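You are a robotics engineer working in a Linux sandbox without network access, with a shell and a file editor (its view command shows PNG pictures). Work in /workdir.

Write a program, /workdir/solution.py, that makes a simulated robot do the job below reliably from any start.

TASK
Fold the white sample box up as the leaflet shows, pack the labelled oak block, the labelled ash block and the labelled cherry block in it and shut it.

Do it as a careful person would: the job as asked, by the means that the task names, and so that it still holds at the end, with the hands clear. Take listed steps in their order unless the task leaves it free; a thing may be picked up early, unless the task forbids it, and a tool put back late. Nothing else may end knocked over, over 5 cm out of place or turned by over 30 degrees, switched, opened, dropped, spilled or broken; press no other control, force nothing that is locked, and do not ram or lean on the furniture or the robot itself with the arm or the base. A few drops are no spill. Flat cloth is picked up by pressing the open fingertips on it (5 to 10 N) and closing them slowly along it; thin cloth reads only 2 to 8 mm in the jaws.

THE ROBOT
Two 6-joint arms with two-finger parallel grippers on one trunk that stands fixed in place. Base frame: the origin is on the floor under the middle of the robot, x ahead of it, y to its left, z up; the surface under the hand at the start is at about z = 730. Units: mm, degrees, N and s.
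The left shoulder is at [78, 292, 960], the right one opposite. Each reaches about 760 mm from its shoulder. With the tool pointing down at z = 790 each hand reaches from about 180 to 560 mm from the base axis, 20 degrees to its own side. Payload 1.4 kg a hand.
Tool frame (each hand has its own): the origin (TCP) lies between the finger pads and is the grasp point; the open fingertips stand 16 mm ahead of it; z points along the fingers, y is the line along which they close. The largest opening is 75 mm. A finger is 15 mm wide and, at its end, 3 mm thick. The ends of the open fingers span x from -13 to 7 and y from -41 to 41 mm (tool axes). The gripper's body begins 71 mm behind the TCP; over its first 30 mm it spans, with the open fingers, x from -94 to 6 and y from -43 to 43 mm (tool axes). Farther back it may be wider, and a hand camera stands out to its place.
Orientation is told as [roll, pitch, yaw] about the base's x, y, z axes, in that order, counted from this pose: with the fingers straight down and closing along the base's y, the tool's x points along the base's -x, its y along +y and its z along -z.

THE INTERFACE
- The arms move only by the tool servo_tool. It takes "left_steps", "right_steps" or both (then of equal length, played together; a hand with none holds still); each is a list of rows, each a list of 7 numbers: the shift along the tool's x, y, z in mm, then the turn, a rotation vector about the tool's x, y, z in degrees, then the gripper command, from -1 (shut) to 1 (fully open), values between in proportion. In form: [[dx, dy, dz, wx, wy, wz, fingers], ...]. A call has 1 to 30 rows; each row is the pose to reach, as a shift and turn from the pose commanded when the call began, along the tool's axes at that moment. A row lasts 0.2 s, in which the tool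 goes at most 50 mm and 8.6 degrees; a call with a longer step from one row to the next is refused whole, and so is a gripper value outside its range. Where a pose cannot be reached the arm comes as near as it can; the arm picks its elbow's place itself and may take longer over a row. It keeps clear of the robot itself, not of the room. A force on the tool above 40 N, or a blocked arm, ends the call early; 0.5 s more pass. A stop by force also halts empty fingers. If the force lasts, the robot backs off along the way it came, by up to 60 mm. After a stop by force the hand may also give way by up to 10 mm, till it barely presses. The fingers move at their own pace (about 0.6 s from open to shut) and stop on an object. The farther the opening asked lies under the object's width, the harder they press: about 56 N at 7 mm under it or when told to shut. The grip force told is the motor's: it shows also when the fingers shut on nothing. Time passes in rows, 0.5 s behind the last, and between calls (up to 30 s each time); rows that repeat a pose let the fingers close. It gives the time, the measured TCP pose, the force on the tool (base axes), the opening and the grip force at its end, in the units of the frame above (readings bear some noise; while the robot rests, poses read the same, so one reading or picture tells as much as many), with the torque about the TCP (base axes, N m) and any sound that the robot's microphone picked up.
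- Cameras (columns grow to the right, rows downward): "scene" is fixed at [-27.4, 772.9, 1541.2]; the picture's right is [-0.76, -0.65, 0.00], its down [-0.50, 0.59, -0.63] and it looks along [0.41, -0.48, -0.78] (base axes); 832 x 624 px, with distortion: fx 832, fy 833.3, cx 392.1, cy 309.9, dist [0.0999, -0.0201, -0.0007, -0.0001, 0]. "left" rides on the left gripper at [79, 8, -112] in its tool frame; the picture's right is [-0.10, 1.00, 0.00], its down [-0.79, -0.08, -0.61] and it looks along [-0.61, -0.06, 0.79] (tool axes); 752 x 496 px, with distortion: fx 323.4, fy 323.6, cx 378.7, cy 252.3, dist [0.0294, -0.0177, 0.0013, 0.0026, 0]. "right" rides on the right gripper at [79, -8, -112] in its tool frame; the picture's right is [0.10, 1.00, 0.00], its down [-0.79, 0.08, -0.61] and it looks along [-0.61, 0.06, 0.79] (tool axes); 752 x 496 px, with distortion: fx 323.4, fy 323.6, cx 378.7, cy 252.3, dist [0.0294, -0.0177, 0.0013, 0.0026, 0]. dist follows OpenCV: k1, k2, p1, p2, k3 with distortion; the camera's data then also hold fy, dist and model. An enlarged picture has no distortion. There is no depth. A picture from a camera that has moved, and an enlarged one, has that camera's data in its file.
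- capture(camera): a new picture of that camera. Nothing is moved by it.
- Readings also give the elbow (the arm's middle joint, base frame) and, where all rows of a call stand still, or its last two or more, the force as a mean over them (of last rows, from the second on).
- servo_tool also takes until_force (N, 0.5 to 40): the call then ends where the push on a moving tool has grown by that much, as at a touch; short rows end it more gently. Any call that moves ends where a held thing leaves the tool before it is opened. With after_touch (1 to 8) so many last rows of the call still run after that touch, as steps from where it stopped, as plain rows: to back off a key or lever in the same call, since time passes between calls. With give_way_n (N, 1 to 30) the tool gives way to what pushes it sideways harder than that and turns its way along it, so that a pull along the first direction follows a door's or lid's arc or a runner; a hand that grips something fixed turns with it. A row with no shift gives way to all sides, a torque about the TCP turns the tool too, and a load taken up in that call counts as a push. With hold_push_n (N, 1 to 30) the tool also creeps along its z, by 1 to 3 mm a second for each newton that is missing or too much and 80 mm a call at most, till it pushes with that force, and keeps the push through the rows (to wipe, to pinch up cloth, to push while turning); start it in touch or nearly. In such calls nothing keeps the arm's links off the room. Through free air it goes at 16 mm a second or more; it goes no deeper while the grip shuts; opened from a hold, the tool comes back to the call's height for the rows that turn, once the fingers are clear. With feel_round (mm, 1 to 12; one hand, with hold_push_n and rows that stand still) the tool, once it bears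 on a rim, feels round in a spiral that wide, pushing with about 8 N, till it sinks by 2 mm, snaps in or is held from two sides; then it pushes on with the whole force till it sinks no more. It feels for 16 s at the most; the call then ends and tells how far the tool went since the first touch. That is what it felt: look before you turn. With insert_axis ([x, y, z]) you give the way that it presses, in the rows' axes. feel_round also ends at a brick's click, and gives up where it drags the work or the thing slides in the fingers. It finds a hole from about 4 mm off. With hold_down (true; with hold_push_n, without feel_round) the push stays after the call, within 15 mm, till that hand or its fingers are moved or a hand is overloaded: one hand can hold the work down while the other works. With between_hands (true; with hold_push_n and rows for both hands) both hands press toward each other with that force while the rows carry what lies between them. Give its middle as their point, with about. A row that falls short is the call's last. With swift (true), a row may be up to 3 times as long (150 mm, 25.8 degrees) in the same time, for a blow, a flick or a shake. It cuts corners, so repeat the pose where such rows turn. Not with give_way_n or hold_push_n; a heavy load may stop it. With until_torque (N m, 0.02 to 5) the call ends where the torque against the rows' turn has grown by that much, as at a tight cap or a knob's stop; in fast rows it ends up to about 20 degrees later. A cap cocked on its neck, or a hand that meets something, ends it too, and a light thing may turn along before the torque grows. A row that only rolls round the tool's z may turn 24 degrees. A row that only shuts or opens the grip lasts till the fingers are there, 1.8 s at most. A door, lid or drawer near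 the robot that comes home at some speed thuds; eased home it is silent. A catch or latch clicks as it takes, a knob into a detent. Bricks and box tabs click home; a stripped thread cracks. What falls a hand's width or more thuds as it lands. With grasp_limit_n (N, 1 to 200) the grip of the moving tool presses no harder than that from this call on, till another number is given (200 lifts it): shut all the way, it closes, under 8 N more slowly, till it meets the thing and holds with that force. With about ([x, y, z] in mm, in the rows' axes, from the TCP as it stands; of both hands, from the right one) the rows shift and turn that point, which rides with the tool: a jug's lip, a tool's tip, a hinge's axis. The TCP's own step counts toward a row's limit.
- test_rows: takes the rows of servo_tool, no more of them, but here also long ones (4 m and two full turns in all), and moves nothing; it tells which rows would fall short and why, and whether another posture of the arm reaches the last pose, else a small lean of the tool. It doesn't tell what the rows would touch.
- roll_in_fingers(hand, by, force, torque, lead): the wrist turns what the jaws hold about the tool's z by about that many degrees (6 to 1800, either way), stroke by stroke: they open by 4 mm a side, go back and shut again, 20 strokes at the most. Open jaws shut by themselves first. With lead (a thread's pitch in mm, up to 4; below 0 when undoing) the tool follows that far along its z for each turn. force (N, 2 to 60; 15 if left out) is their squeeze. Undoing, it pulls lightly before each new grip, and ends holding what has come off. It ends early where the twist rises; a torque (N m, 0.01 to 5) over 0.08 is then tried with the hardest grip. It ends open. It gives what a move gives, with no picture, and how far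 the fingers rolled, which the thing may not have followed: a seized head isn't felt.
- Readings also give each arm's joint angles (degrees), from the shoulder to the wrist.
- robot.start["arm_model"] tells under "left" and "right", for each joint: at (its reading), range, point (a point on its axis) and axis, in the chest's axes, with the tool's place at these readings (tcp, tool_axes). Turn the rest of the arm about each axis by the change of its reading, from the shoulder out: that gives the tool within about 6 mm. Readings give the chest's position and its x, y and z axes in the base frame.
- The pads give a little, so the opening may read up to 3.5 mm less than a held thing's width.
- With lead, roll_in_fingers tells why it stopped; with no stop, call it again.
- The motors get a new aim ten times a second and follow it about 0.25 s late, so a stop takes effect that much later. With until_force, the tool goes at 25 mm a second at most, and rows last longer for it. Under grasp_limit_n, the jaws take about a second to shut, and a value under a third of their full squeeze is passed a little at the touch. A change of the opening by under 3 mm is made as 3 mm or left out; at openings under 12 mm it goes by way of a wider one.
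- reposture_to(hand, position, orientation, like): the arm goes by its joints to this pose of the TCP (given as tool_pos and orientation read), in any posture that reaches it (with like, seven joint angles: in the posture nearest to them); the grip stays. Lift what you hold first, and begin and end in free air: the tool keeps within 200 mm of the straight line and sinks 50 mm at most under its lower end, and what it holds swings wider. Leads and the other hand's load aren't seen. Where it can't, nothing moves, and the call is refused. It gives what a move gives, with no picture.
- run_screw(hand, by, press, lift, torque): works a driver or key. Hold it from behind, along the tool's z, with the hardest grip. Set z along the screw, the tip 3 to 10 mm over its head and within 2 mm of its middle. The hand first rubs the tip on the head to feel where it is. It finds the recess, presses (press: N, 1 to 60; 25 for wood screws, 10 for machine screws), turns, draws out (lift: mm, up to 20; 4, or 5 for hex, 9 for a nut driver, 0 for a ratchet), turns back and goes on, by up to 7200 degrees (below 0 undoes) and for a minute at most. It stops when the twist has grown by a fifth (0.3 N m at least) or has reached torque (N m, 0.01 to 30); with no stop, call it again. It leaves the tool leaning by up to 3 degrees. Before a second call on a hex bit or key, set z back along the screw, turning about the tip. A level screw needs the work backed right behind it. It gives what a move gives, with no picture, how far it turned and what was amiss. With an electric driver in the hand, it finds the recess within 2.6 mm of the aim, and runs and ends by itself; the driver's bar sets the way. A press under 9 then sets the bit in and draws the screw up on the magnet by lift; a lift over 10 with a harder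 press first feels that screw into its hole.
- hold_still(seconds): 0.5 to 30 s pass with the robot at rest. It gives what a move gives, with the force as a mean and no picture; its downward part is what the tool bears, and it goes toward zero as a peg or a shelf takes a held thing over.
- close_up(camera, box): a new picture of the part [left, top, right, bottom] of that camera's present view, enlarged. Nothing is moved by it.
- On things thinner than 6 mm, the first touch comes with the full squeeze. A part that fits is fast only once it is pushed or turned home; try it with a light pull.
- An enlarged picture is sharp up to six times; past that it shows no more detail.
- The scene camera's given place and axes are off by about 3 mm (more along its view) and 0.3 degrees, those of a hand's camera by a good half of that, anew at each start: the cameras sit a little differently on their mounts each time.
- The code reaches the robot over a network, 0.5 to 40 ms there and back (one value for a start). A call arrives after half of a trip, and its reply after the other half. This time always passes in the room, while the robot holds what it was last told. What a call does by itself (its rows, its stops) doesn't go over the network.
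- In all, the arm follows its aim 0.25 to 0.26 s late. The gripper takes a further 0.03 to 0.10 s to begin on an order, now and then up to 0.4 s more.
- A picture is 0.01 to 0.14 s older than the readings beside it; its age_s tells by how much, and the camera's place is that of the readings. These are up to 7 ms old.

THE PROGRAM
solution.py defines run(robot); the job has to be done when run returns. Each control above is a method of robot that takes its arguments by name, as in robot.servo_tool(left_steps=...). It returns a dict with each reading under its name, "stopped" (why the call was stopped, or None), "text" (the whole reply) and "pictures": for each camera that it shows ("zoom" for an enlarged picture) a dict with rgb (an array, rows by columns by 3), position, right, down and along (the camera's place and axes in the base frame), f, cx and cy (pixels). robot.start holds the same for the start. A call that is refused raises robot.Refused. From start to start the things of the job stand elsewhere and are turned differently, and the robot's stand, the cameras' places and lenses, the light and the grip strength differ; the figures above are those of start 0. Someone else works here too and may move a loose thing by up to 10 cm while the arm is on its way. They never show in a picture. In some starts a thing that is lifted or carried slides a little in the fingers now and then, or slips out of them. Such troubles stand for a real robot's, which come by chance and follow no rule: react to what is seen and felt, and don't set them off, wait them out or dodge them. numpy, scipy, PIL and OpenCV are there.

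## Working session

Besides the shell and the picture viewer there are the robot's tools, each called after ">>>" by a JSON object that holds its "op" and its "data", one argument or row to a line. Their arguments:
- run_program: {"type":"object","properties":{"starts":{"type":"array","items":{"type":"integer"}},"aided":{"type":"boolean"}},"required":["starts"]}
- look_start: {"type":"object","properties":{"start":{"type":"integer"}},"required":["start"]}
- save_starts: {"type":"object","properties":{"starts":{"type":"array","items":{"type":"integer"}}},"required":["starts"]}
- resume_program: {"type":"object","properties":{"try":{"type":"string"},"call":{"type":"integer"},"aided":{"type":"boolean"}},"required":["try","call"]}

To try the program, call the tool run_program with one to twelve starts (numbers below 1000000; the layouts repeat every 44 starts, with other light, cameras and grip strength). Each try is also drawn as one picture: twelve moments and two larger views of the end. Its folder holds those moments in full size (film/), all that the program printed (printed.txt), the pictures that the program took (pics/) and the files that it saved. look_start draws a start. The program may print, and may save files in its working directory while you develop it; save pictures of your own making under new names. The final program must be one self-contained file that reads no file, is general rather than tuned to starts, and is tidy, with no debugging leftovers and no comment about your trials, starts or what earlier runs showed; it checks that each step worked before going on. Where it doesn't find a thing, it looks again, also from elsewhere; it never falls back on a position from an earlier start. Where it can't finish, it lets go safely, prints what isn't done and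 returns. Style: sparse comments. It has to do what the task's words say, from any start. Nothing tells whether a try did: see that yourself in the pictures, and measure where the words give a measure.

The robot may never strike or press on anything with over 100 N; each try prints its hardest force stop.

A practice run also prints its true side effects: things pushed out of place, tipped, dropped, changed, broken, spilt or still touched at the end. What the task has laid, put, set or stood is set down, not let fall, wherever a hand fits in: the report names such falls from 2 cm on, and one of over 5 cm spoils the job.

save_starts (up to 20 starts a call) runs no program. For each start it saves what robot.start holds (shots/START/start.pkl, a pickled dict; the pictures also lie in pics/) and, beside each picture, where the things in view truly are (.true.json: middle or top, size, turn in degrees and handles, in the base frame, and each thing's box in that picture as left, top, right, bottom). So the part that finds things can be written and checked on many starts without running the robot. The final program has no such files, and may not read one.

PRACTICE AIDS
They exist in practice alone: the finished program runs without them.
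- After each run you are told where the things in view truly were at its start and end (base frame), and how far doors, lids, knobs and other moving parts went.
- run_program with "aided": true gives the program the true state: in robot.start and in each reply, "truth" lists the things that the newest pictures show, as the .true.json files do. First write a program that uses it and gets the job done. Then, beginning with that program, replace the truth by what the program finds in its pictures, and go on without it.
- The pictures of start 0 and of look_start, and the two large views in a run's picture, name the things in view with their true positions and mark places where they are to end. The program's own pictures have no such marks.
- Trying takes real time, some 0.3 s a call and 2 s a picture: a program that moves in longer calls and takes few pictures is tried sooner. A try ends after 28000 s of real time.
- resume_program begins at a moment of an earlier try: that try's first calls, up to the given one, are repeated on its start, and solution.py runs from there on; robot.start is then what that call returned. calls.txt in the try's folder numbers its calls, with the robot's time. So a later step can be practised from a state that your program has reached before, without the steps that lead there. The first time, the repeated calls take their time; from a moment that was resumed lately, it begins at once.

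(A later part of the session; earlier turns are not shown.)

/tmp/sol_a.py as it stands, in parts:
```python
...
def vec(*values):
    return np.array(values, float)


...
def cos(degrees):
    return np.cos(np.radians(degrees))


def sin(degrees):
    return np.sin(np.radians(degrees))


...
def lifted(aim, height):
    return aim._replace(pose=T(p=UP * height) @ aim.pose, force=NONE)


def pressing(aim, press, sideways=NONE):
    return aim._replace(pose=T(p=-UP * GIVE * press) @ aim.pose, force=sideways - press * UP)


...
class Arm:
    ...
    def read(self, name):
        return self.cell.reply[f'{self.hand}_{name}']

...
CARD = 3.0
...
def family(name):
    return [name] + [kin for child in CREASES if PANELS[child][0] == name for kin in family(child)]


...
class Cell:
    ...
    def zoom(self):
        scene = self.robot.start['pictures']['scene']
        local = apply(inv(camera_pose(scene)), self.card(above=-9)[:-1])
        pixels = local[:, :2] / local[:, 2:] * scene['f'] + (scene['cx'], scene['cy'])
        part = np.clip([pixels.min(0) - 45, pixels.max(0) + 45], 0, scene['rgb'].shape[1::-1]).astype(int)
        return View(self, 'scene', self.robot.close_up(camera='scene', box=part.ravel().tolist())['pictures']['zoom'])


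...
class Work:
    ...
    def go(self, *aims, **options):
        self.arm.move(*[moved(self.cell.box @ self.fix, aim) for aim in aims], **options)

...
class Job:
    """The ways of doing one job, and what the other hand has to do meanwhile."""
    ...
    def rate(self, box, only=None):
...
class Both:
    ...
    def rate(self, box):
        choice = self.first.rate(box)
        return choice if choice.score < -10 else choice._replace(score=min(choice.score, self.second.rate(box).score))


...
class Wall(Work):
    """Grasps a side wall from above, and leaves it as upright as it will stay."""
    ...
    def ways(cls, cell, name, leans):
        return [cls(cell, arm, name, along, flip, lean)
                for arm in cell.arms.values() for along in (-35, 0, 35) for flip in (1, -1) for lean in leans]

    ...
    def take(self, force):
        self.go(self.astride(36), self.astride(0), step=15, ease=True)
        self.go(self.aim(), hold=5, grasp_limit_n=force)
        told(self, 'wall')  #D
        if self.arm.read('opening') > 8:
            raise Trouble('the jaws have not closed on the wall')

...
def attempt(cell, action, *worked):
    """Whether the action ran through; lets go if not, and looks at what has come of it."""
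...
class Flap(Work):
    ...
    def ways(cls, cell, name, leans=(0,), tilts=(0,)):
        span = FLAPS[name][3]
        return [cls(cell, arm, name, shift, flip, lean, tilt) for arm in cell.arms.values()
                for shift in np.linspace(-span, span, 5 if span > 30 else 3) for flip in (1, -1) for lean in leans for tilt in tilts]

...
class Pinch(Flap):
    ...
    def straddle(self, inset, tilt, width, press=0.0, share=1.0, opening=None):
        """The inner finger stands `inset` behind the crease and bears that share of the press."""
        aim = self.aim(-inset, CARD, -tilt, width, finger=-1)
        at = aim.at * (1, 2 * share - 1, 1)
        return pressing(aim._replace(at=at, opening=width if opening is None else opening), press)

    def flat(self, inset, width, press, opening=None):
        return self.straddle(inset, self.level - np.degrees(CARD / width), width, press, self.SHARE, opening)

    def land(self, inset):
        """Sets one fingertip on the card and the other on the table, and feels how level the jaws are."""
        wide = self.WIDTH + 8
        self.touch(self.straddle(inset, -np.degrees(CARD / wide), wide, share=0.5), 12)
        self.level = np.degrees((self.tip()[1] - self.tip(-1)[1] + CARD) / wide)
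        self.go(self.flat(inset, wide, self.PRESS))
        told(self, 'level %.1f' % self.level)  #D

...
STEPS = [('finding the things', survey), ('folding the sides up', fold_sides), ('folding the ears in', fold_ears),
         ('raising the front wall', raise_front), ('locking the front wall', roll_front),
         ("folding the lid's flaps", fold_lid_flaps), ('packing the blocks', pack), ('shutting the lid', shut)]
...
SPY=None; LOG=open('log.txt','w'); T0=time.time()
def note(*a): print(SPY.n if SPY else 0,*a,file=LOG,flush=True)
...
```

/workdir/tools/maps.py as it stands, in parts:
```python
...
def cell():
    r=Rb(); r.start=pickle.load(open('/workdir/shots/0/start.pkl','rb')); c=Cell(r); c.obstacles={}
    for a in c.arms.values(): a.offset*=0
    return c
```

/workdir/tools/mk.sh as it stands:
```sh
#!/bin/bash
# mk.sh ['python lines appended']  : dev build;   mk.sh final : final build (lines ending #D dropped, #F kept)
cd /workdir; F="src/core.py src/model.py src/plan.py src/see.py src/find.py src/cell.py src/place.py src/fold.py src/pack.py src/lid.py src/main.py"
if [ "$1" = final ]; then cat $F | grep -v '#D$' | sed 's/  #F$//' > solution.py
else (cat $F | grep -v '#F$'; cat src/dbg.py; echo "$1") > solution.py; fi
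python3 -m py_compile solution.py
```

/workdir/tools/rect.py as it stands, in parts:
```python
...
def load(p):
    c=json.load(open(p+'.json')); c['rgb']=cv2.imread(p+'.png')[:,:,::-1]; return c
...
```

```bash
cd /workdir
cat > exp/e40.py <<'E'
class Curl2(Pinch):
    PRESS = 20.0
    def run(self):
        G, G2, top = self.par
        L, ajar, wide = self.length, max(0, self.cell.angles[self.name]), self.WIDTH + 8
        inset = min(self.WIDTH - L * cos(ajar), 42)
        self.land(inset)
        self.go(self.flat(inset, self.WIDTH, self.PRESS, 0), hold=9, grasp_limit_n=G)
        self.log = [self.arm.read('opening'), self.arm.read('grasp_force'), round(self.tip()[0],1)]
        held, foot, aims, tilts = self.arm.read('opening'), -self.tip(-1)[0], [], []
        def edge(angle):
            return vec(held + L * (cos(angle) - cos(ajar)) + 1.5 * (sin(angle) - sin(ajar)), L * sin(angle) - 1.5)
        bite = edge(ajar)[1] + CARD
        for angle in np.arange(ajar + 3, 100, 3):
            reach, height = edge(angle)
            tilt = np.degrees(np.arctan2(height, reach) - np.arcsin(min(1, bite / np.hypot(reach, height))))
            width = reach * cos(tilt) + height * sin(tilt)
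            aim = self.straddle(foot, self.level + tilt, width, self.PRESS, min(1, self.SHARE + (angle - ajar) / 20), 0)
            aims.append(aim._replace(force=aim.force - 3 * self.out * min(1, (tilt + 3) / 15))); tilts.append(tilt)
            if tilt > top: break
        k = sum(t < 11 for t in tilts) if G2 != G else len(aims)
        if k < len(aims):
            self.go(*aims[:k]); self.go(*aims[k:], hold=12, grasp_limit_n=G2)
        else: self.go(*aims, hold=12)
        self.cell.robot.capture(camera=self.arm.hand); self.cell.zoom()
        self.log += ['|', self.arm.read('opening'), self.arm.read('grasp_force'), 'top', round(SPY.ang.get(self.name, -1))]
        self.go(self.straddle(foot + 1, tilt, min(75, self.arm.read('opening') + 10), 8), self.straddle(foot + 1, tilt / 2, wide - 2, 5))
        self.go(self.straddle(foot + 1, 0, wide, 3), lifted(self.straddle(foot + 1, 0, wide), 6), lifted(self.straddle(foot - 8, 0, wide), 55))

class Nip(Pinch):
    PRESS = 12.0
    def at(self, angle, bite, width, press, tilt=0.0, opening=None):
        L = self.length
        edge = vec(L * cos(angle) + 1.5 * sin(angle), 1.5 + L * sin(angle) - 1.5 * cos(angle))
        tip = edge - bite * vec(sin(tilt), cos(tilt))
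        aim = self.aim(*tip, tilt - self.level, width)
        return pressing(aim._replace(at=aim.at * (1, 0, 1), opening=width if opening is None else opening), press)
    def outline(self):
        inset, wide = self.WIDTH - self.length, self.WIDTH + 8
        return [lifted(self.straddle(inset, 0, wide), 45), self.straddle(inset, -3, wide, self.PRESS), self.straddle(inset, 20, self.WIDTH - 5, 3)]
    def run(self):
        R, alpha, over = self.par
        L, ajar = self.length, max(2, self.cell.angles[self.name])
        bite, reach = L * sin(ajar) + 1.5 * (1 - cos(ajar)), L * cos(ajar) + 1.5 * sin(ajar)
        inset = 74 - reach - 8
        self.land(inset)
        def lean(w): return np.degrees(CARD / w)
        self.go(self.flat(inset, 66, 12, 65), hold=2, grasp_limit_n=200)
        aims = [self.at(ajar, bite, w, R + 3, lean(w)) for w in np.linspace(61, reach, int((61 - reach) / 4) + 2)]
        angles = np.arange(ajar, 91)
        tilts = np.interp(angles, (ajar, ajar + 8), (lean(reach), alpha))
        widths = np.minimum.accumulate(bite / np.tan(np.radians(angles + tilts)) + 3 / sin(angles + tilts))
        for w in np.linspace(reach, 13, int((reach - 13) / 3.2) + 1)[1:]:
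            a = np.interp(-w, -widths, angles)
            aims += [self.at(a, bite, w, np.interp(a, (15, 40), (R, 0.4 * R)), np.interp(a, angles, tilts))] * 2
        self.go(*aims, hold=1)
        self.cell.robot.capture(camera=self.arm.hand); self.cell.zoom()
        self.log = [self.arm.read('opening'), self.arm.read('grasp_force'), np.round(self.tip(), 1), 'mid %.0f/%.0f' % (SPY.ang.get(self.name, -1), a)]
        self.go(*[self.at(x, bite, 3, 1, min(alpha, 90 - x), 0) for x in np.linspace(a + 12, 90, 6)], grasp_limit_n=50)
        self.go(*[self.at(x, bite, 3, 1, 90 - x, 0) for x in np.linspace(90, over, 4)], hold=14)
        self.cell.robot.capture(camera=self.arm.hand); self.cell.zoom()
        self.log += ['|', self.arm.read('opening'), self.arm.read('grasp_force'), 'top', round(SPY.ang.get(self.name, -1))]
        end = self.at(85, bite, 3, 0, 0, 0)
        self.go(end); self.go(end._replace(opening=50.0), hold=1, grasp_limit_n=200); self.go(lifted(end._replace(opening=50.0), 45))

def trial(cell):
    global told
    told = lambda *a: 0
    dice = np.random.default_rng(int(cell.box[0, 3] * 100))
    def pick(*o): return o[dice.integers(len(o))]
    for name in ('wing+', 'wing-', 'tuck', 'side-', 'side+'):
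        for k in range(6):
            a = cell.angles[name]
            if a > 45: break
            if a < 3: cls, par = Curl2, pick((8, 8, 10), (13, 13, 10), (13, 13, 16), (18, 18, 12))
            elif a < 9: cls, par = pick((Curl2, (8, 8, 20)), (Curl2, (12, 5, 22)), (Curl2, (12, 12, 20)), (Nip, (8, 3, 90)), (Nip, (12, 10, 90)))
            else: cls, par = Nip, pick((8, 3, 110), (5, 3, 110), (8, 10, 110))
            ch = Job(cell, cls.ways(cell, name), family(name)).rate(cell.box)
            if ch.score < 0: note('R', name, 'no room'); break
            w = ch.work; w.par = par; w.log = []; b0 = cell.box[:2, 3]
            ok = attempt(cell, w.perform, name)
            note('R', name, w.arm.hand[0], w.key[3], cls.__name__, par, 'from %.0f' % a, *w.log, 'rest %.0f' % cell.angles[name], 'moved %.0f' % np.linalg.norm(cell.box[:2, 3] - b0), '' if ok else 'STOP')
STEPS[1:] = [('trial', trial)]
E
tools/mk.sh "$(cat exp/e40.py)"; tail -5 /tmp/fake/5/log.txt /tmp/fake/9/log.txt | cut -c1-150; grep -h -e pack -e TROU -e dragged /tmp/fake/3/log.txt /tmp/fake/7/log.txt | cut -c1-120 | uniq | head -24
```

```text
353 == packing the blocks t887 cpu50 wall41
365 pack 0 3 oak -28 u 53 [ 0.2  0.  -1. ] [-21.5   0.   15.1]
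370 dragged [ -0. -70.   0.] [ 0.  0. -1.]
378 pack 0 2 oak -28 u 53 [ 0.2  0.  -1. ] [-21.5   0.   15.1]
384 dragged [-31.1 -32.6   0. ] [-0. -0. -1.]
388 pack 0 3 oak -28 u 53 [ 0.2  0.  -1. ] [-21.5   0.   15.1]
393 dragged [-31.1 -32.6   0. ] [ 0.  0. -1.]
396 pack 0 3 ash -28 u 53 [ 0.2  0.  -1. ] [-21.5   0.   15.1]
401 dragged [ 0. 70.  0.] [ 0.  0. -1.]
404 pack 0 3 ash -28 u 53 [ 0.2  0.  -1. ] [-21.5   0.   15.1]
409 dragged [ -0. -70.   0.] [ 0.  0. -1.]
412 pack 0 3 ash -28 u 53 [ 0.2  0.  -1. ] [-21.5   0.   15.1]
417 dragged [ 0. 70.  0.] [ 0.  0. -1.]
420 pack 0 3 ash -28 u 53 [ 0.2  0.  -1. ] [-21.5   0.   15.1]
425 dragged [ -0. -70.   0.] [ 0.  0. -1.]
428 pack 0 3 ash -28 u 53 [ 0.2  0.  -1. ] [-21.5   0.   15.1]
433 dragged [ 0. 70.  0.] [ 0.  0. -1.]
436 pack 0 3 ash -28 u 53 [ 0.2  0.  -1. ] [-21.5   0.   15.1]
441 dragged [ -0. -70.   0.] [ 0.  0. -1.]
444 pack 0 3 ash -28 u 53 [ 0.2  0.  -1. ] [-21.5   0.   15.1]
449 dragged [ 0. 70.  0.] [ 0.  0. -1.]
452 pack 0 3 ash -28 u 53 [ 0.2  0.  -1. ] [-21.5   0.   15.1]
457 dragged [ -0. -70.   0.] [ 0.  0. -1.]
460 pack 0 3 ash -28 u 53 [ 0.2  0.  -1. ] [-21.5   0.   15.1]tail: option used in invalid context -- 5
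```

>>> {"op": "run_program", "data": {
  "starts": [0,17,3,12],
  "aided": true
}}

```text
start 0: the program ran to its end; ended at 671 s after 436 calls; force stops 0; side effects: none; picture: runs/073_start0/film.png
truly, at the start (base frame, mm): white sample box middle [336.0, 246.0, 731.0], turned -7.0 degrees; labelled oak block middle [517.0, -143.0, 751.0], turned 71.0 degrees; white sample box inside top [336.0, 248.0, 733.0], turned -7.0 degrees; labelled ash block middle [441.0, -117.0, 751.0], turned 71.0 degrees; labelled cherry block middle [366.0, -90.0, 751.0], turned 71.0 degrees; order board middle [441.0, -117.0, 736.0], turned 71.0 degrees; white sample box inner wall middle [317.0, 82.0, 731.0], turned to 0.0 degrees (shut 90.0, open 0.0); white sample box front wall middle [324.0, 136.0, 731.0], turned to -0.0 degrees (shut 90.0, open 0.0); white sample box wall top middle [320.0, 109.0, 731.0], turned to -0.0 degrees (shut 90.0, open 0.0); white sample box left front ear middle [204.0, 148.0, 731.0], turned to -0.0 degrees (shut 90.0, open 0.0); white sample box left side middle [216.0, 260.0, 731.0], turned to 0.0 degrees (shut 90.0, open 0.0); white sample box right front ear middle [443.0, 121.0, 731.0], turned to -0.0 degrees (shut 90.0, open 0.0); white sample box right side middle [456.0, 232.0, 731.0], turned to 0.0 degrees (shut 90.0, open 0.0); white sample box back wall middle [349.0, 356.0, 731.0], turned to -0.0 degrees (shut 90.0, open 0.0); white sample box left back ear middle [229.0, 369.0, 731.0], turned to 0.0 degrees (shut 90.0, open 0.0); white sample box right back ear middle [469.0, 342.0, 731.0], turned to 0.0 degrees (shut 90.0, open 0.0)
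truly, at the end (base frame, mm): white sample box middle [333.0, 228.0, 732.0], turned -8.0 degrees; labelled oak block middle [517.0, -143.0, 751.0], turned 71.0 degrees; white sample box inside top [334.0, 230.0, 733.0], turned -8.0 degrees; labelled ash block middle [441.0, -117.0, 751.0], turned 71.0 degrees; labelled cherry block middle [366.0, -90.0, 751.0], turned 71.0 degrees; white sample box back wall middle [350.0, 338.0, 732.0], turned to -0.0 degrees (shut 90.0, open 0.0); white sample box left lid wing middle [265.0, 460.0, 747.0], turned to 59.1 degrees (shut 90.0, open 0.0); white sample box lid middle [365.0, 442.0, 731.0], turned to 0.0 degrees (shut 90.0, open 0.0); white sample box right back ear middle [457.0, 321.0, 752.0], turned to -0.0 degrees (shut 90.0, open 0.0); white sample box left back ear middle [230.0, 355.0, 732.0], turned to 0.2 degrees (shut 90.0, open 0.0); white sample box right lid wing middle [466.0, 430.0, 748.0], turned to 59.6 degrees (shut 90.0, open 0.0); white sample box right side middle [441.0, 212.0, 752.0], turned to 58.8 degrees (shut 90.0, open 0.0); white sample box lid flap middle [380.0, 542.0, 733.0], turned to 5.8 degrees (shut 90.0, open 0.0); white sample box left side middle [214.0, 246.0, 732.0], turned to 0.1 degrees (shut 90.0, open 0.0); white sample box front wall middle [317.0, 119.0, 732.0], turned to -0.0 degrees (shut 90.0, open 0.0); box leaflet middle [661.0, 278.0, 863.0], turned -94.0 degrees
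truly, parts that move: white sample box inner wall turns from 90 (shut) to 0 (open) degrees: 0 at the start, 0 to 0 on the way, 0 at the end; white sample box front wall turns from 90 (shut) to 0 (open) degrees: -0 at the start, -0 to 0.1 on the way, -0 at the end; white sample box wall top turns from 90 (shut) to 0 (open) degrees: -0 at the start, -0 to -0 on the way, 0 at the end; white sample box left front ear turns from 90 (shut) to 0 (open) degrees: -0 at the start, -0 to 0.2 on the way, 0.2 at the end; white sample box left side turns from 90 (shut) to 0 (open) degrees: 0 at the start, 0 to 0.1 on the way, 0.1 at the end; white sample box right front ear turns from 90 (shut) to 0 (open) degrees: -0 at the start, -0 to 0.1 on the way, 0 at the end; white sample box right side turns from 90 (shut) to 0 (open) degrees: 0 at the start, 0 to 107 on the way, 58.8 at the end; white sample box back wall turns from 90 (shut) to 0 (open) degrees: -0 at the start, -0.2 to 0.1 on the way, -0 at the end
The box is folded, packed and shut.

start 17: the program ran to its end; ended at 369 s after 227 calls; force stops 0; side effects: sample box on the floor; picture: runs/073_start17/film.png
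truly, at the start (base frame, mm): white sample box middle [469.0, 211.0, 731.0], turned 22.0 degrees; labelled oak block middle [742.0, -149.0, 751.0], turned 66.0 degrees; white sample box inside top [468.0, 213.0, 733.0], turned 22.0 degrees; labelled ash block middle [669.0, -116.0, 751.0], turned 66.0 degrees; labelled cherry block middle [596.0, -84.0, 751.0], turned 66.0 degrees; white sample box left side middle [357.0, 166.0, 731.0], turned to 0.0 degrees (shut 90.0, open 0.0); white sample box left back ear middle [316.0, 268.0, 731.0], turned to 0.0 degrees (shut 90.0, open 0.0); white sample box left front ear middle [399.0, 61.0, 731.0], turned to -0.0 degrees (shut 90.0, open 0.0); white sample box back wall middle [427.0, 314.0, 731.0], turned to -0.0 degrees (shut 90.0, open 0.0); white sample box left lid wing middle [284.0, 373.0, 731.0], turned to 0.0 degrees (shut 90.0, open 0.0); white sample box inner wall middle [531.0, 58.0, 731.0], turned to -0.0 degrees (shut 90.0, open 0.0); white sample box front wall middle [510.0, 108.0, 731.0], turned to -0.0 degrees (shut 90.0, open 0.0); white sample box wall top middle [521.0, 83.0, 731.0], turned to -0.0 degrees (shut 90.0, open 0.0); white sample box lid middle [387.0, 411.0, 731.0], turned to -0.0 degrees (shut 90.0, open 0.0); order board middle [669.0, -116.0, 736.0], turned 66.0 degrees; white sample box right side middle [581.0, 256.0, 731.0], turned to 0.0 degrees (shut 90.0, open 0.0)
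truly, at the end (base frame, mm): white sample box middle [247.0, 309.0, 26.0], turned -166.0 degrees; labelled oak block middle [742.0, -149.0, 751.0], turned 66.0 degrees; white sample box inside top [246.0, 310.0, 25.0], turned -166.0 degrees; labelled ash block middle [669.0, -116.0, 751.0], turned 66.0 degrees; labelled cherry block middle [596.0, -84.0, 751.0], turned 66.0 degrees
truly, parts that move: white sample box left side turns from 90 (shut) to 0 (open) degrees: 0 at the start, 0 to 0.4 on the way, 0.4 at the end; white sample box left back ear turns from 90 (shut) to 0 (open) degrees: 0 at the start, 0 to 0 on the way, -0 at the end; white sample box left front ear turns from 90 (shut) to 0 (open) degrees: -0 at the start, -0 to -0 on the way, 0 at the end; white sample box back wall turns from 90 (shut) to 0 (open) degrees: -0 at the start, -0.4 to -0 on the way, 0 at the end; white sample box left lid wing turns from 90 (shut) to 0 (open) degrees: 0 at the start, 0 to 0 on the way, -0 at the end; white sample box inner wall turns from 90 (shut) to 0 (open) degrees: -0 at the start, -0 to -0 on the way, 0 at the end; white sample box front wall turns from 90 (shut) to 0 (open) degrees: -0 at the start, -0.1 to -0 on the way, -0 at the end; white sample box wall top turns from 90 (shut) to 0 (open) degrees: -0 at the start, -0 to -0 on the way, 0 at the end
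Not done: trial (the box is not to be seen).

start 3: the program ran to its end; ended at 673 s after 430 calls; force stops 0; side effects: none; picture: runs/073_start3/film.png
truly, at the start (base frame, mm): white sample box middle [356.0, 238.0, 731.0], turned 0.0 degrees; labelled oak block middle [250.0, -31.0, 751.0], turned 180.0 degrees; white sample box inside top [355.0, 240.0, 733.0], turned 0.0 degrees; labelled ash block middle [250.0, -111.0, 751.0], turned 180.0 degrees; labelled cherry block middle [250.0, -191.0, 751.0], turned 180.0 degrees; order board middle [250.0, -111.0, 736.0], turned 180.0 degrees; white sample box left side middle [235.0, 237.0, 731.0], turned to 0.0 degrees (shut 90.0, open 0.0); white sample box back wall middle [355.0, 349.0, 731.0], turned to -0.0 degrees (shut 90.0, open 0.0); white sample box front wall middle [356.0, 127.0, 731.0], turned to -0.0 degrees (shut 90.0, open 0.0); white sample box inner wall middle [357.0, 73.0, 731.0], turned to 0.0 degrees (shut 90.0, open 0.0); white sample box left back ear middle [234.0, 347.0, 731.0], turned to 0.0 degrees (shut 90.0, open 0.0); white sample box left front ear middle [236.0, 125.0, 731.0], turned to -0.0 degrees (shut 90.0, open 0.0); white sample box wall top middle [357.0, 100.0, 731.0], turned to -0.0 degrees (shut 90.0, open 0.0); white sample box right side middle [476.0, 239.0, 731.0], turned to 0.0 degrees (shut 90.0, open 0.0); white sample box right back ear middle [475.0, 349.0, 731.0], turned to 0.0 degrees (shut 90.0, open 0.0); white sample box right front ear middle [477.0, 127.0, 731.0], turned to -0.0 degrees (shut 90.0, open 0.0)
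truly, at the end (base frame, mm): white sample box middle [324.0, 217.0, 732.0], turned -8.0 degrees; labelled oak block middle [250.0, -31.0, 751.0], turned 180.0 degrees; white sample box inside top [324.0, 219.0, 733.0], turned -8.0 degrees; labelled ash block middle [250.0, -111.0, 751.0], turned 180.0 degrees; labelled cherry block middle [250.0, -191.0, 751.0], turned 180.0 degrees; white sample box back wall middle [339.0, 327.0, 732.0], turned to -0.1 degrees (shut 90.0, open 0.0); white sample box lid middle [354.0, 431.0, 731.0], turned to 0.1 degrees (shut 90.0, open 0.0); white sample box right back ear middle [446.0, 311.0, 752.0], turned to 0.8 degrees (shut 90.0, open 0.0); white sample box right lid wing middle [455.0, 420.0, 747.0], turned to 59.0 degrees (shut 90.0, open 0.0); white sample box left lid wing middle [245.0, 449.0, 737.0], turned to 17.1 degrees (shut 90.0, open 0.0); white sample box lid flap middle [366.0, 521.0, 749.0], turned to 59.9 degrees (shut 90.0, open 0.0); white sample box left back ear middle [220.0, 343.0, 732.0], turned to 0.0 degrees (shut 90.0, open 0.0); white sample box right side middle [431.0, 202.0, 752.0], turned to 59.3 degrees (shut 90.0, open 0.0); white sample box left side middle [204.0, 234.0, 732.0], turned to 0.3 degrees (shut 90.0, open 0.0); order board middle [250.0, -111.0, 736.0], turned 180.0 degrees; white sample box front wall middle [308.0, 107.0, 732.0], turned to 0.0 degrees (shut 90.0, open 0.0)
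truly, parts that move: white sample box left side turns from 90 (shut) to 0 (open) degrees: 0 at the start, 0 to 0.3 on the way, 0.3 at the end; white sample box back wall turns from 90 (shut) to 0 (open) degrees: -0 at the start, -0.2 to 0.4 on the way, -0.1 at the end; white sample box front wall turns from 90 (shut) to 0 (open) degrees: -0 at the start, -0 to 0.1 on the way, 0 at the end; white sample box inner wall turns from 90 (shut) to 0 (open) degrees: 0 at the start, 0 to 0 on the way, -0 at the end; white sample box left back ear turns from 90 (shut) to 0 (open) degrees: 0 at the start, 0 to 0 on the way, 0 at the end; white sample box left front ear turns from 90 (shut) to 0 (open) degrees: -0 at the start, -0 to 0.1 on the way, 0.1 at the end; white sample box wall top turns from 90 (shut) to 0 (open) degrees: -0 at the start, -0 to -0 on the way, -0 at the end; white sample box right side turns from 90 (shut) to 0 (open) degrees: 0 at the start, 0 to 107.9 on the way, 59.3 at the end
The box is folded, packed and shut.

start 12: the program ran to its end; ended at 654 s after 410 calls; force stops 0; side effects: none; picture: runs/073_start12/film.png
truly, at the start (base frame, mm): white sample box middle [424.0, 129.0, 731.0], turned -4.0 degrees; labelled oak block middle [399.0, -262.0, 751.0], turned -75.0 degrees; white sample box inside top [424.0, 130.0, 733.0], turned -4.0 degrees; labelled ash block middle [477.0, -242.0, 751.0], turned -75.0 degrees; labelled cherry block middle [554.0, -222.0, 751.0], turned -75.0 degrees; white sample box left front ear middle [297.0, 24.0, 731.0], turned to -0.0 degrees (shut 90.0, open 0.0); white sample box left side middle [304.0, 136.0, 731.0], turned to 0.0 degrees (shut 90.0, open 0.0); white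 sample box front wall middle [417.0, 18.0, 731.0], turned to -0.0 degrees (shut 90.0, open 0.0); white sample box wall top middle [416.0, -9.0, 731.0], turned to -0.0 degrees (shut 90.0, open 0.0); white sample box inner wall middle [414.0, -36.0, 731.0], turned to 0.0 degrees (shut 90.0, open 0.0); white sample box left back ear middle [311.0, 246.0, 731.0], turned to 0.0 degrees (shut 90.0, open 0.0); order board middle [477.0, -242.0, 736.0], turned -75.0 degrees; white sample box back wall middle [431.0, 239.0, 731.0], turned to -0.0 degrees (shut 90.0, open 0.0); white sample box right front ear middle [538.0, 9.0, 731.0], turned to -0.0 degrees (shut 90.0, open 0.0); white sample box right side middle [545.0, 121.0, 731.0], turned to 0.0 degrees (shut 90.0, open 0.0); white sample box left lid wing middle [328.0, 355.0, 731.0], turned to 0.0 degrees (shut 90.0, open 0.0)
truly, at the end (base frame, mm): white sample box middle [502.0, 126.0, 732.0], turned -1.0 degrees; labelled oak block middle [399.0, -262.0, 751.0], turned -75.0 degrees; white sample box inside top [502.0, 128.0, 733.0], turned -1.0 degrees; labelled ash block middle [477.0, -242.0, 751.0], turned -75.0 degrees; labelled cherry block middle [554.0, -222.0, 751.0], turned -75.0 degrees; white sample box left lid wing middle [406.0, 348.0, 747.0], turned to 58.9 degrees (shut 90.0, open 0.0); white sample box left back ear middle [396.0, 239.0, 752.0], turned to 0.2 degrees (shut 90.0, open 0.0); white sample box lid flap middle [510.0, 433.0, 749.0], turned to 60.0 degrees (shut 90.0, open 0.0); white sample box lid middle [508.0, 342.0, 731.0], turned to 0.1 degrees (shut 90.0, open 0.0); order board middle [477.0, -242.0, 736.0], turned -75.0 degrees; white sample box back wall middle [505.0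, 237.0, 732.0], turned to -0.1 degrees (shut 90.0, open 0.0); white sample box left side middle [393.0, 129.0, 752.0], turned to 59.3 degrees (shut 90.0, open 0.0); white sample box right lid wing middle [609.0, 343.0, 747.0], turned to 59.0 degrees (shut 90.0, open 0.0)
truly, parts that move: white sample box left front ear turns from 90 (shut) to 0 (open) degrees: -0 at the start, -0 to 1.2 on the way, 0.4 at the end; white sample box left side turns from 90 (shut) to 0 (open) degrees: 0 at the start, 0 to 107.7 on the way, 59.3 at the end; white sample box front wall turns from 90 (shut) to 0 (open) degrees: -0 at the start, -0 to 0.4 on the way, 0.1 at the end; white sample box wall top turns from 90 (shut) to 0 (open) degrees: -0 at the start, -0.1 to -0 on the way, -0 at the end; white sample box inner wall turns from 90 (shut) to 0 (open) degrees: 0 at the start, 0 to 0 on the way, 0 at the end; white sample box left back ear turns from 90 (shut) to 0 (open) degrees: 0 at the start, 0 to 0.3 on the way, 0.2 at the end; white sample box back wall turns from 90 (shut) to 0 (open) degrees: -0 at the start, -1.2 to -0 on the way, -0.1 at the end; white sample box right front ear turns from 90 (shut) to 0 (open) degrees: -0 at the start, -0 to 0.3 on the way, 0.3 at the end
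The box is folded, packed and shut.
```

```bash
cd /workdir; for s in 0 17 3 12; do echo $s; grep ' R ' runs/073_start$s/log.txt | cut -d' ' -f3- | sed 's/Curl2/C/; s/ rest/ >/; s/moved /m/' | cut -c1-130; done; tail -n 8 runs/073_start17/log.txt | cut -c1-150
```

```text
0
wing+ l 1 C (13, 13, 10) from -0 63.2 16.2 38.6 | 62.0 8.7 top 20 > 4 m1 
wing+ l 1 Nip (8, 3, 90) from 4 13.0 0.6 [34.9  6.2] mid 6/21 | 0.0 32.5 top 4 > 3 m4 
wing+ l 1 C (8, 8, 20) from 3 62.6 11.2 38.5 | 55.8 5.7 top 36 > 13 m0 
wing+ l 1 Nip (5, 3, 110) from 13 14.2 13.7 [21.6 15.4] mid 39/43 | 2.0 56.4 top 109 > 59 m3 
wing- l -1 C (18, 18, 12) from 1 64.8 14.7 42.4 | 51.0 12.5 top 24 > 9 m0 
wing- l -1 Nip (8, 3, 90) from 9 14.9 10.1 [29.4 14.6] mid 23/36 | 3.2 46.2 top 73 > 41 m15 
wing- l -1 Nip (5, 3, 110) from 41 13.0 2.3 [13.2 11.7] mid 64/67 | 2.2 48.6 top 107 > 60 m5 
tuck l -1 C (8, 8, 10) from 1 63.4 11.6 38.5 | 62.3 5.8 top 18 > 4 m2 
tuck l -1 Nip (12, 10, 90) from 4 14.3 6.2 [36.7 -0.7] mid 1/16 | 0.0 0.2 top 3 > 4 m6 
tuck l -1 Nip (12, 10, 90) from 4 13.0 0.3 [36.7 -0.4] mid 0/17 | 0.0 30.7 top 3 > 3 m8 
tuck l -1 Nip (12, 10, 90) from 3 13.2 0.0 [35.4 -0.7] mid 0/14 | 0.0 26.1 top 3 > 4 m7 
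tuck l -1 Nip (12, 10, 90) from 4 12.5 0.0 [36.  -0.7] mid 0/16 | 0.0 0.1 top 3 > 3 m6 
tuck l -1 C (8, 8, 10) from 3 58.8 12.8 39.2 | 56.0 6.6 top 21 > 6 m1 
side- no room
side+ l -1 C (13, 13, 10) from 0 63.4 14.2 47.0 | 62.5 8.6 top 18 > 4 m0 
side+ l -1 C (12, 5, 22) from 4 63.8 9.3 46.9 | 0.0 21.0 top 5 > 5 m1 
side+ l -1 C (12, 12, 20) from 5 61.7 14.7 46.4 | 58.8 8.4 top 32 > 13 m0 
side+ l 1 Nip (8, 10, 110) from 13 14.8 12.0 [30.  15.1] mid 30/39 | 2.0 55.5 top 107 > 57 m7 
17
wing+ l 1 C (18, 18, 12) from -0 60.2 14.5 37.8 | 7.0 0.1 top 6 > 7 m1 
wing+ l -1 Nip (12, 10, 90) from 7 12.9 0.8 [36.   1.8] mid 0/23 | 0.0 33.6 top 4 > 5 m4 
wing+ l -1 Nip (12, 10, 90) from 5 12.9 1.3 [36.8  0.4] mid 0/20 | 0.0 30.7 top 5 > 5 m4 
wing+ l -1 C (8, 8, 20) from 5 61.6 6.7 37.8 | 0.0 0.2 top 5 > 6 m3 
wing+ l -1 C (12, 5, 22) from 6 58.2 12.1 37.3 | 0.0 11.1 top 8 > 9 m1 
wing+ l -1 Nip (8, 3, 110) from 9 12.9 0.5 [25.9  5.4] mid 8/36 | 0.0 38.1 top 7 > 8 m7 
3
wing+ l 1 C (13, 13, 10) from -1 65.7 11.5 40.2 | 64.0 10.9 top 22 > 6 m1 
wing+ l 1 C (8, 8, 20) from 6 63.0 12.2 38.8 | 51.0 6.9 top 36 > 15 m2 
wing+ l 1 Nip (8, 10, 110) from 15 14.0 6.5 [27.1 12.8] mid 32/38 | 2.0 50.9 top 108 > 60 m4 
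wing- l -1 C (13, 13, 10) from 2 64.5 12.4 41.2 | 63.3 14.3 top 18 > 5 m2 
wing- l -1 Nip (12, 10, 90) from 5 12.7 0.1 [38.8  1.9] mid 5/20 | 0.0 39.5 top 3 > 5 m2 
wing- l -1 Nip (12, 10, 90) from 5 13.6 4.1 [38.6  1.7] mid 6/18 | 0.0 39.3 top 3 > 4 m2 
wing- l -1 Nip (12, 10, 90) from 4 13.2 1.3 [37.9  0.2] mid 3/17 | 0.0 37.7 top 3 > 5 m3 
wing- l -1 Nip (12, 10, 90) from 5 13.7 1.2 [38.   0.6] mid 3/18 | 0.0 39.6 top 3 > 5 m2 
wing- l -1 C (12, 5, 22) from 5 64.0 12.2 40.5 | 54.7 8.3 top 39 > 18 m1 
tuck l -1 C (13, 13, 10) from 1 65.7 11.5 40.3 | 64.0 11.4 top 21 > 7 m1 
tuck l -1 C (12, 12, 20) from 7 68.3 13.7 40.4 | 38.4 5.0 top 32 > 19 m19 
tuck l -1 Nip (5, 3, 110) from 19 12.7 5.0 [20.6 17.8] mid 47/51 | 2.0 50.8 top 109 > 60 m2 
side- no room
side+ l -1 C (13, 13, 10) from -0 65.7 14.2 49.4 | 64.5 9.3 top 17 > 3 m1 
side+ l -1 Nip (12, 10, 90) from 3 13.0 0.1 [43.2 -0.8] mid 0/16 | 0.0 39.3 top 3 > 3 m8 
side+ l -1 C (18, 18, 12) from 3 65.5 14.8 48.1 | 38.1 0.2 top 6 > 6 m6 
side+ l -1 C (8, 8, 20) from 6 64.8 10.6 48.0 | 56.6 7.8 top 31 > 12 m3 
side+ l -1 Nip (8, 10, 110) from 12 15.3 13.2 [33.4 13.5] mid 28/38 | 2.1 51.0 top 108 > 58 m7 
12
wing+ l 1 C (13, 13, 10) from -1 63.7 15.3 39.3 | 62.3 9.5 top 20 > 5 m1 
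wing+ l -1 Nip (8, 3, 90) from 5 12.9 0.2 [31.6  4.9] mid 3/24 | 0.0 8.1 top 4 > 4 m5 
wing+ l 1 C (12, 5, 22) from 4 63.3 11.9 39.3 | 0.0 43.2 top 12 > 12 m2 
wing+ l -1 Nip (8, 3, 110) from 12 15.0 13.9 [27.8 13.3] mid 30/41 | 2.1 56.0 top 108 > 59 m2 
wing- l -1 C (8, 8, 20) from 3 62.6 5.8 42.5 | 0.3 0.1 top 3 > 5 m2 
wing- l -1 Nip (12, 10, 90) from 5 14.7 7.1 [44.6  2.9] mid 8/19 | 5.9 49.0 top 28 > 13 m36 
wing- l -1 Nip (5, 3, 110) from 13 14.3 10.6 [25.9 19.1] mid 27/44 | 2.1 55.7 top 108 > 61 m4 
tuck l -1 C (13, 13, 10) from 3 64.0 14.4 39.3 | 63.0 8.9 top 18 > 5 m3 
tuck l -1 Nip (8, 3, 90) from 5 12.9 0.0 [33.3  4.5] mid 3/26 | 0.0 30.8 top 3 > 5 m12 
tuck l -1 C (12, 12, 20) from 5 64.8 13.9 39.1 | 60.2 8.4 top 38 > 17 m3 
tuck l -1 Nip (5, 3, 110) from 17 11.9 9.0 [21.  19.4] mid 47/49 | 2.1 55.9 top 109 > 60 m4 
side- l 1 C (18, 18, 12) from -0 64.8 14.8 48.6 | 59.8 13.4 top 20 > 5 m1 
side- l 1 Nip (12, 10, 90) from 5 12.9 1.0 [52.2  1.1] mid 2/19 | 0.0 25.1 top 4 > 4 m2 
side- l 1 Nip (12, 10, 90) from 4 16.1 15.0 [43.9  5.1] mid 12/18 | 4.9 43.3 top 52 > 28 m40 
side- l 1 Nip (5, 3, 110) from 28 12.2 6.7 [17.8 22.2] mid 62/63 | 2.1 55.8 top 108 > 60 m5 
side+ no room
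193    touch -8.1
199   !!  thud
206 check p77 t318 sup 16 0.13 err [  74.4 -234.1  214.5] wing-~0.0+-10.0 |  box(247, 309, -166, 172) BAD back:96/0 side+:90/0 be+:-31/0 wing+:18/7
212 check p80 t328 sup 44 0.17 err [  60.1 -245.5  223.8] wing-~0.0+-10.0 |  BAD back:108/0 side+:50/0 be+:-73/0 wing+:24/7 side-:6/0
218 check p83 t343 sup 37 0.09 err [  73.1 -239.8  227. ] wing-~15.4+-7.3 |  BAD back:107/0 be+:-91/0 wing+:58/7 side-:59/0 wing-:15/0
224 check p86 t358 sup 36 0.11 err [  87.6 -239.   229.6] wing-~85.8+-6.3 |  BAD back:102/0 be+:41/0 wing+:-3/7 wing-:86/0
227    peek p87 
227 END t369 cpu44 wall377 mem403
```

```bash
cd /workdir; grep -e '^4[0-9] board' -e '^18[5-9]' -e '^19[0-9]' runs/073_start17/log.txt | cut -c1-150; python3 - <<'E'
import pickle,numpy as np
L=pickle.load(open('layouts.pkl','rb'))
for i in range(44):
    l=L[i]; B=l['box']; E=l['edge']; yaw=lambda M:np.degrees(np.arctan2(M[1,0],M[0,0]))
    print(i,'box',B[:2,3].round(),round(yaw(B)),'edge',round(E[0,3]+(E[1,3]-150)*np.tan(np.radians(yaw(E)))),'leaf',l['leaflet'][:2,3].round(),round(yaw(l['leaflet'])),'board',l['board'][:2,3].round(),round(yaw(l['board'])),end=' | ' if i%2==0 else '\n')
E
for i in 5 9 12; do grep -v -e '-- ck' /tmp/fake/$i/log.txt | grep -e DO -e TROU -e slide -e searched | cut -c1-110 | uniq -f1 | head -7; done
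```

```text
43 board [ 661.3 -131.4] 65 edge 312.0
185 check p70 t288 sup 383 0.96 err [-4.  -2.4 -0.8] wing+~8.0+-1.6 |  box(454, 199, 26, 0) 
185 R wing+ l -1 Nip (8, 3, 110) from 9 12.9 0.5 [25.9  5.4] mid 8/36 | 0.0 38.1 top 7 rest 8 moved 7 
189   glance p72 [-1.8  1.2 -0.2] sup 106 0.96
193    touch -8.1
199   !!  thud
0 box [336. 246.] -7 edge 170 leaf [563. 282.] -4 board [ 441. -117.] 71 | 1 box [307.  78.] -8 edge 170 leaf [579. 159.] -9 board [ 434. -264.] 38
2 box [312.  55.] 20 edge 170 leaf [584. 191.] -10 board [ 425. -241.] -100 | 3 box [356. 238.] 0 edge 170 leaf [579. 313.] -2 board [ 250. -111.] 180
4 box [402. 246.] 16 edge 170 leaf [579. 382.] 6 board [ 449. -115.] -114 | 5 box [422.  60.] 0 edge 135 leaf [675.  89.] 19 board [ 597. -298.] -100
6 box [337. 215.] 27 edge 170 leaf [627. 367.] -13 board [ 353. -139.] 118 | 7 box [324. 151.] -16 edge 147 leaf [563. 202.] -12 board [ 322. -242.] 135
8 box [311. 240.] 4 edge 170 leaf [563. 265.] -4 board [ 309. -119.] -160 | 9 box [383.  70.] -33 edge 144 leaf [680.  95.] -10 board [ 366. -321.] 14
10 box [338. 111.] 10 edge 170 leaf [627. 239.] -3 board [ 500. -255.] -15 | 11 box [392. 182.] -3 edge 170 leaf [627. 271.] 18 board [ 323. -207.] -157
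12 box [424. 129.] -4 edge 267 leaf [712. 153.] 3 board [ 477. -242.] -75 | 13 box [468. 112.] -8 edge 273 leaf [728. 185.] -8 board [ 500. -238.] 157
14 box [465. 184.] -15 edge 318 leaf [771. 329.] -6 board [ 490. -110.] 105 | 15 box [312. 142.] 32 edge 170 leaf [563. 153.] 3 board [ 426. -213.] -97
16 box [502. 134.] 4 edge 312 leaf [770.  79.] 13 board [ 572. -276.] -83 | 17 box [469. 211.] 22 edge 315 leaf [765. 356.] 3 board [ 669. -116.] 66
18 box [379. 123.] -6 edge 225 leaf [664. 180.] 15 board [ 486. -252.] 165 | 19 box [326. 117.] 36 edge 170 leaf [573. 191.] 4 board [ 409. -261.] -17
20 box [384. 238.] 5 edge 170 leaf [611. 351.] 1 board [ 477. -157.] -147 | 21 box [424. 157.] -21 edge 225 leaf [675. 266.] -6 board [ 556. -205.] -44
22 box [422. 121.] 35 edge 150 leaf [712. 217.] -9 board [ 437. -274.] -103 | 23 box [525. 127.] 18 edge 318 leaf [771. 106.] -11 board [ 482. -251.] -68
24 box [406.  96.] 9 edge 153 leaf [723. 223.] 1 board [ 601. -213.] -34 | 25 box [432. 138.] -6 edge 267 leaf [728. 281.] 10 board [ 566. -218.] -130
26 box [493. 233.] -5 edge 267 leaf [723. 249.] 9 board [ 647. -154.] 159 | 27 box [486. 216.] -8 edge 270 leaf [712. 372.] -10 board [ 472. -100.] -78
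28 box [350. 113.] 29 edge 170 leaf [563. 212.] 8 board [ 305. -164.] -121 | 29 box [377. 130.] -12 edge 170 leaf [573. 217.] 0 board [ 352. -165.] 92
30 box [281. 143.] 33 edge 170 leaf [579. 207.] 8 board [ 406. -158.] -73 | 31 box [397.  64.] -20 edge 228 leaf [669. 207.] -8 board [ 580. -260.] -153
32 box [484. 106.] 10 edge 270 leaf [712. 201.] -1 board [ 443. -252.] 160 | 33 box [347. 243.] -17 edge 170 leaf [579. 159.] 7 board [ 388. -156.] 61
34 box [367. 235.] -1 edge 170 leaf [627. 292.] -9 board [ 525. -159.] -92 | 35 box [278. 134.] 27 edge 170 leaf [573. 180.] 10 board [ 275. -248.] -132
36 box [493. 214.] 5 edge 273 leaf [712. 313.] -8 board [ 550. -154.] -150 | 37 box [410. 167.] 21 edge 170 leaf [611. 292.] 4 board [ 330. -118.] -85
38 box [425.  49.] -2 edge 267 leaf [723. 137.] 11 board [ 504. -294.] -98 | 39 box [476. 171.] -16 edge 318 leaf [781. 110.] 9 board [ 532. -230.] 0
40 box [467. 226.] -11 edge 318 leaf [765. 324.] -10 board [ 634. -140.] -24 | 41 box [458. 119.] 7 edge 270 leaf [717. 313.] 3 board [ 590. -148.] -61
42 box [391. 199.] -4 edge 147 leaf [621. 260.] -13 board [ 442. -174.] -21 | 43 box [385. 279.] 19 edge 216 leaf [621. 409.] -7 board [ 363. -111.] -129
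0 DO Curl side- left [0.0, 1.0, 0.0, 0.0] score 27 at [422.  60.   0.]
5 TROUBLE a pose is out of the left arm's reach
10 DO Curl side- left [-30.0, 1.0, 0.0, 0.0] score 25 at [422.  60.   0.]
16 TROUBLE a pose is out of the left arm's reach
21 DO Curl side- left [30.0, 1.0, 0.0, 0.0] score 25 at [422.  60.   0.]
27 TROUBLE a pose is out of the left arm's reach
32 DO Curl side- right [30.0, -1.0, 0.0, 0.0] score 25 at [422.  60.   0.]
0 DO Curl side- left [-30.0, -1.0, 0.0, 0.0] score 25 at [383.  70. -33.]
5 TROUBLE a pose is out of the left arm's reach
10 DO Curl side- left [-60.0, -1.0, 0.0, 0.0] score 24 at [383.  70. -33.]
15 TROUBLE a pose is out of the left arm's reach
19 DO Curl side- left [-30.0, -1.0, 0.0, 0.0] score 22 at [383.  70. -33.]
24 TROUBLE a pose is out of the left arm's reach
28 DO Curl side- left [-60.0, -1.0, 0.0, 0.0] score 21 at [383.  70. -33.]
0 DO Curl side- left [0.0, 1.0, 0.0, 0.0] score 26 at [424. 129.  -4.]
5 TROUBLE a pose is out of the left arm's reach
10 DO Curl side- left [30.0, 1.0, 0.0, 0.0] score 25 at [424. 129.  -4.]
16 TROUBLE a pose is out of the left arm's reach
21 DO Curl side- left [-30.0, 1.0, 0.0, 0.0] score 25 at [424. 129.  -4.]
27 TROUBLE a pose is out of the left arm's reach
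32 DO Curl side- left [60.0, 1.0, 0.0, 0.0] score 24 at [424. 129.  -4.]
```

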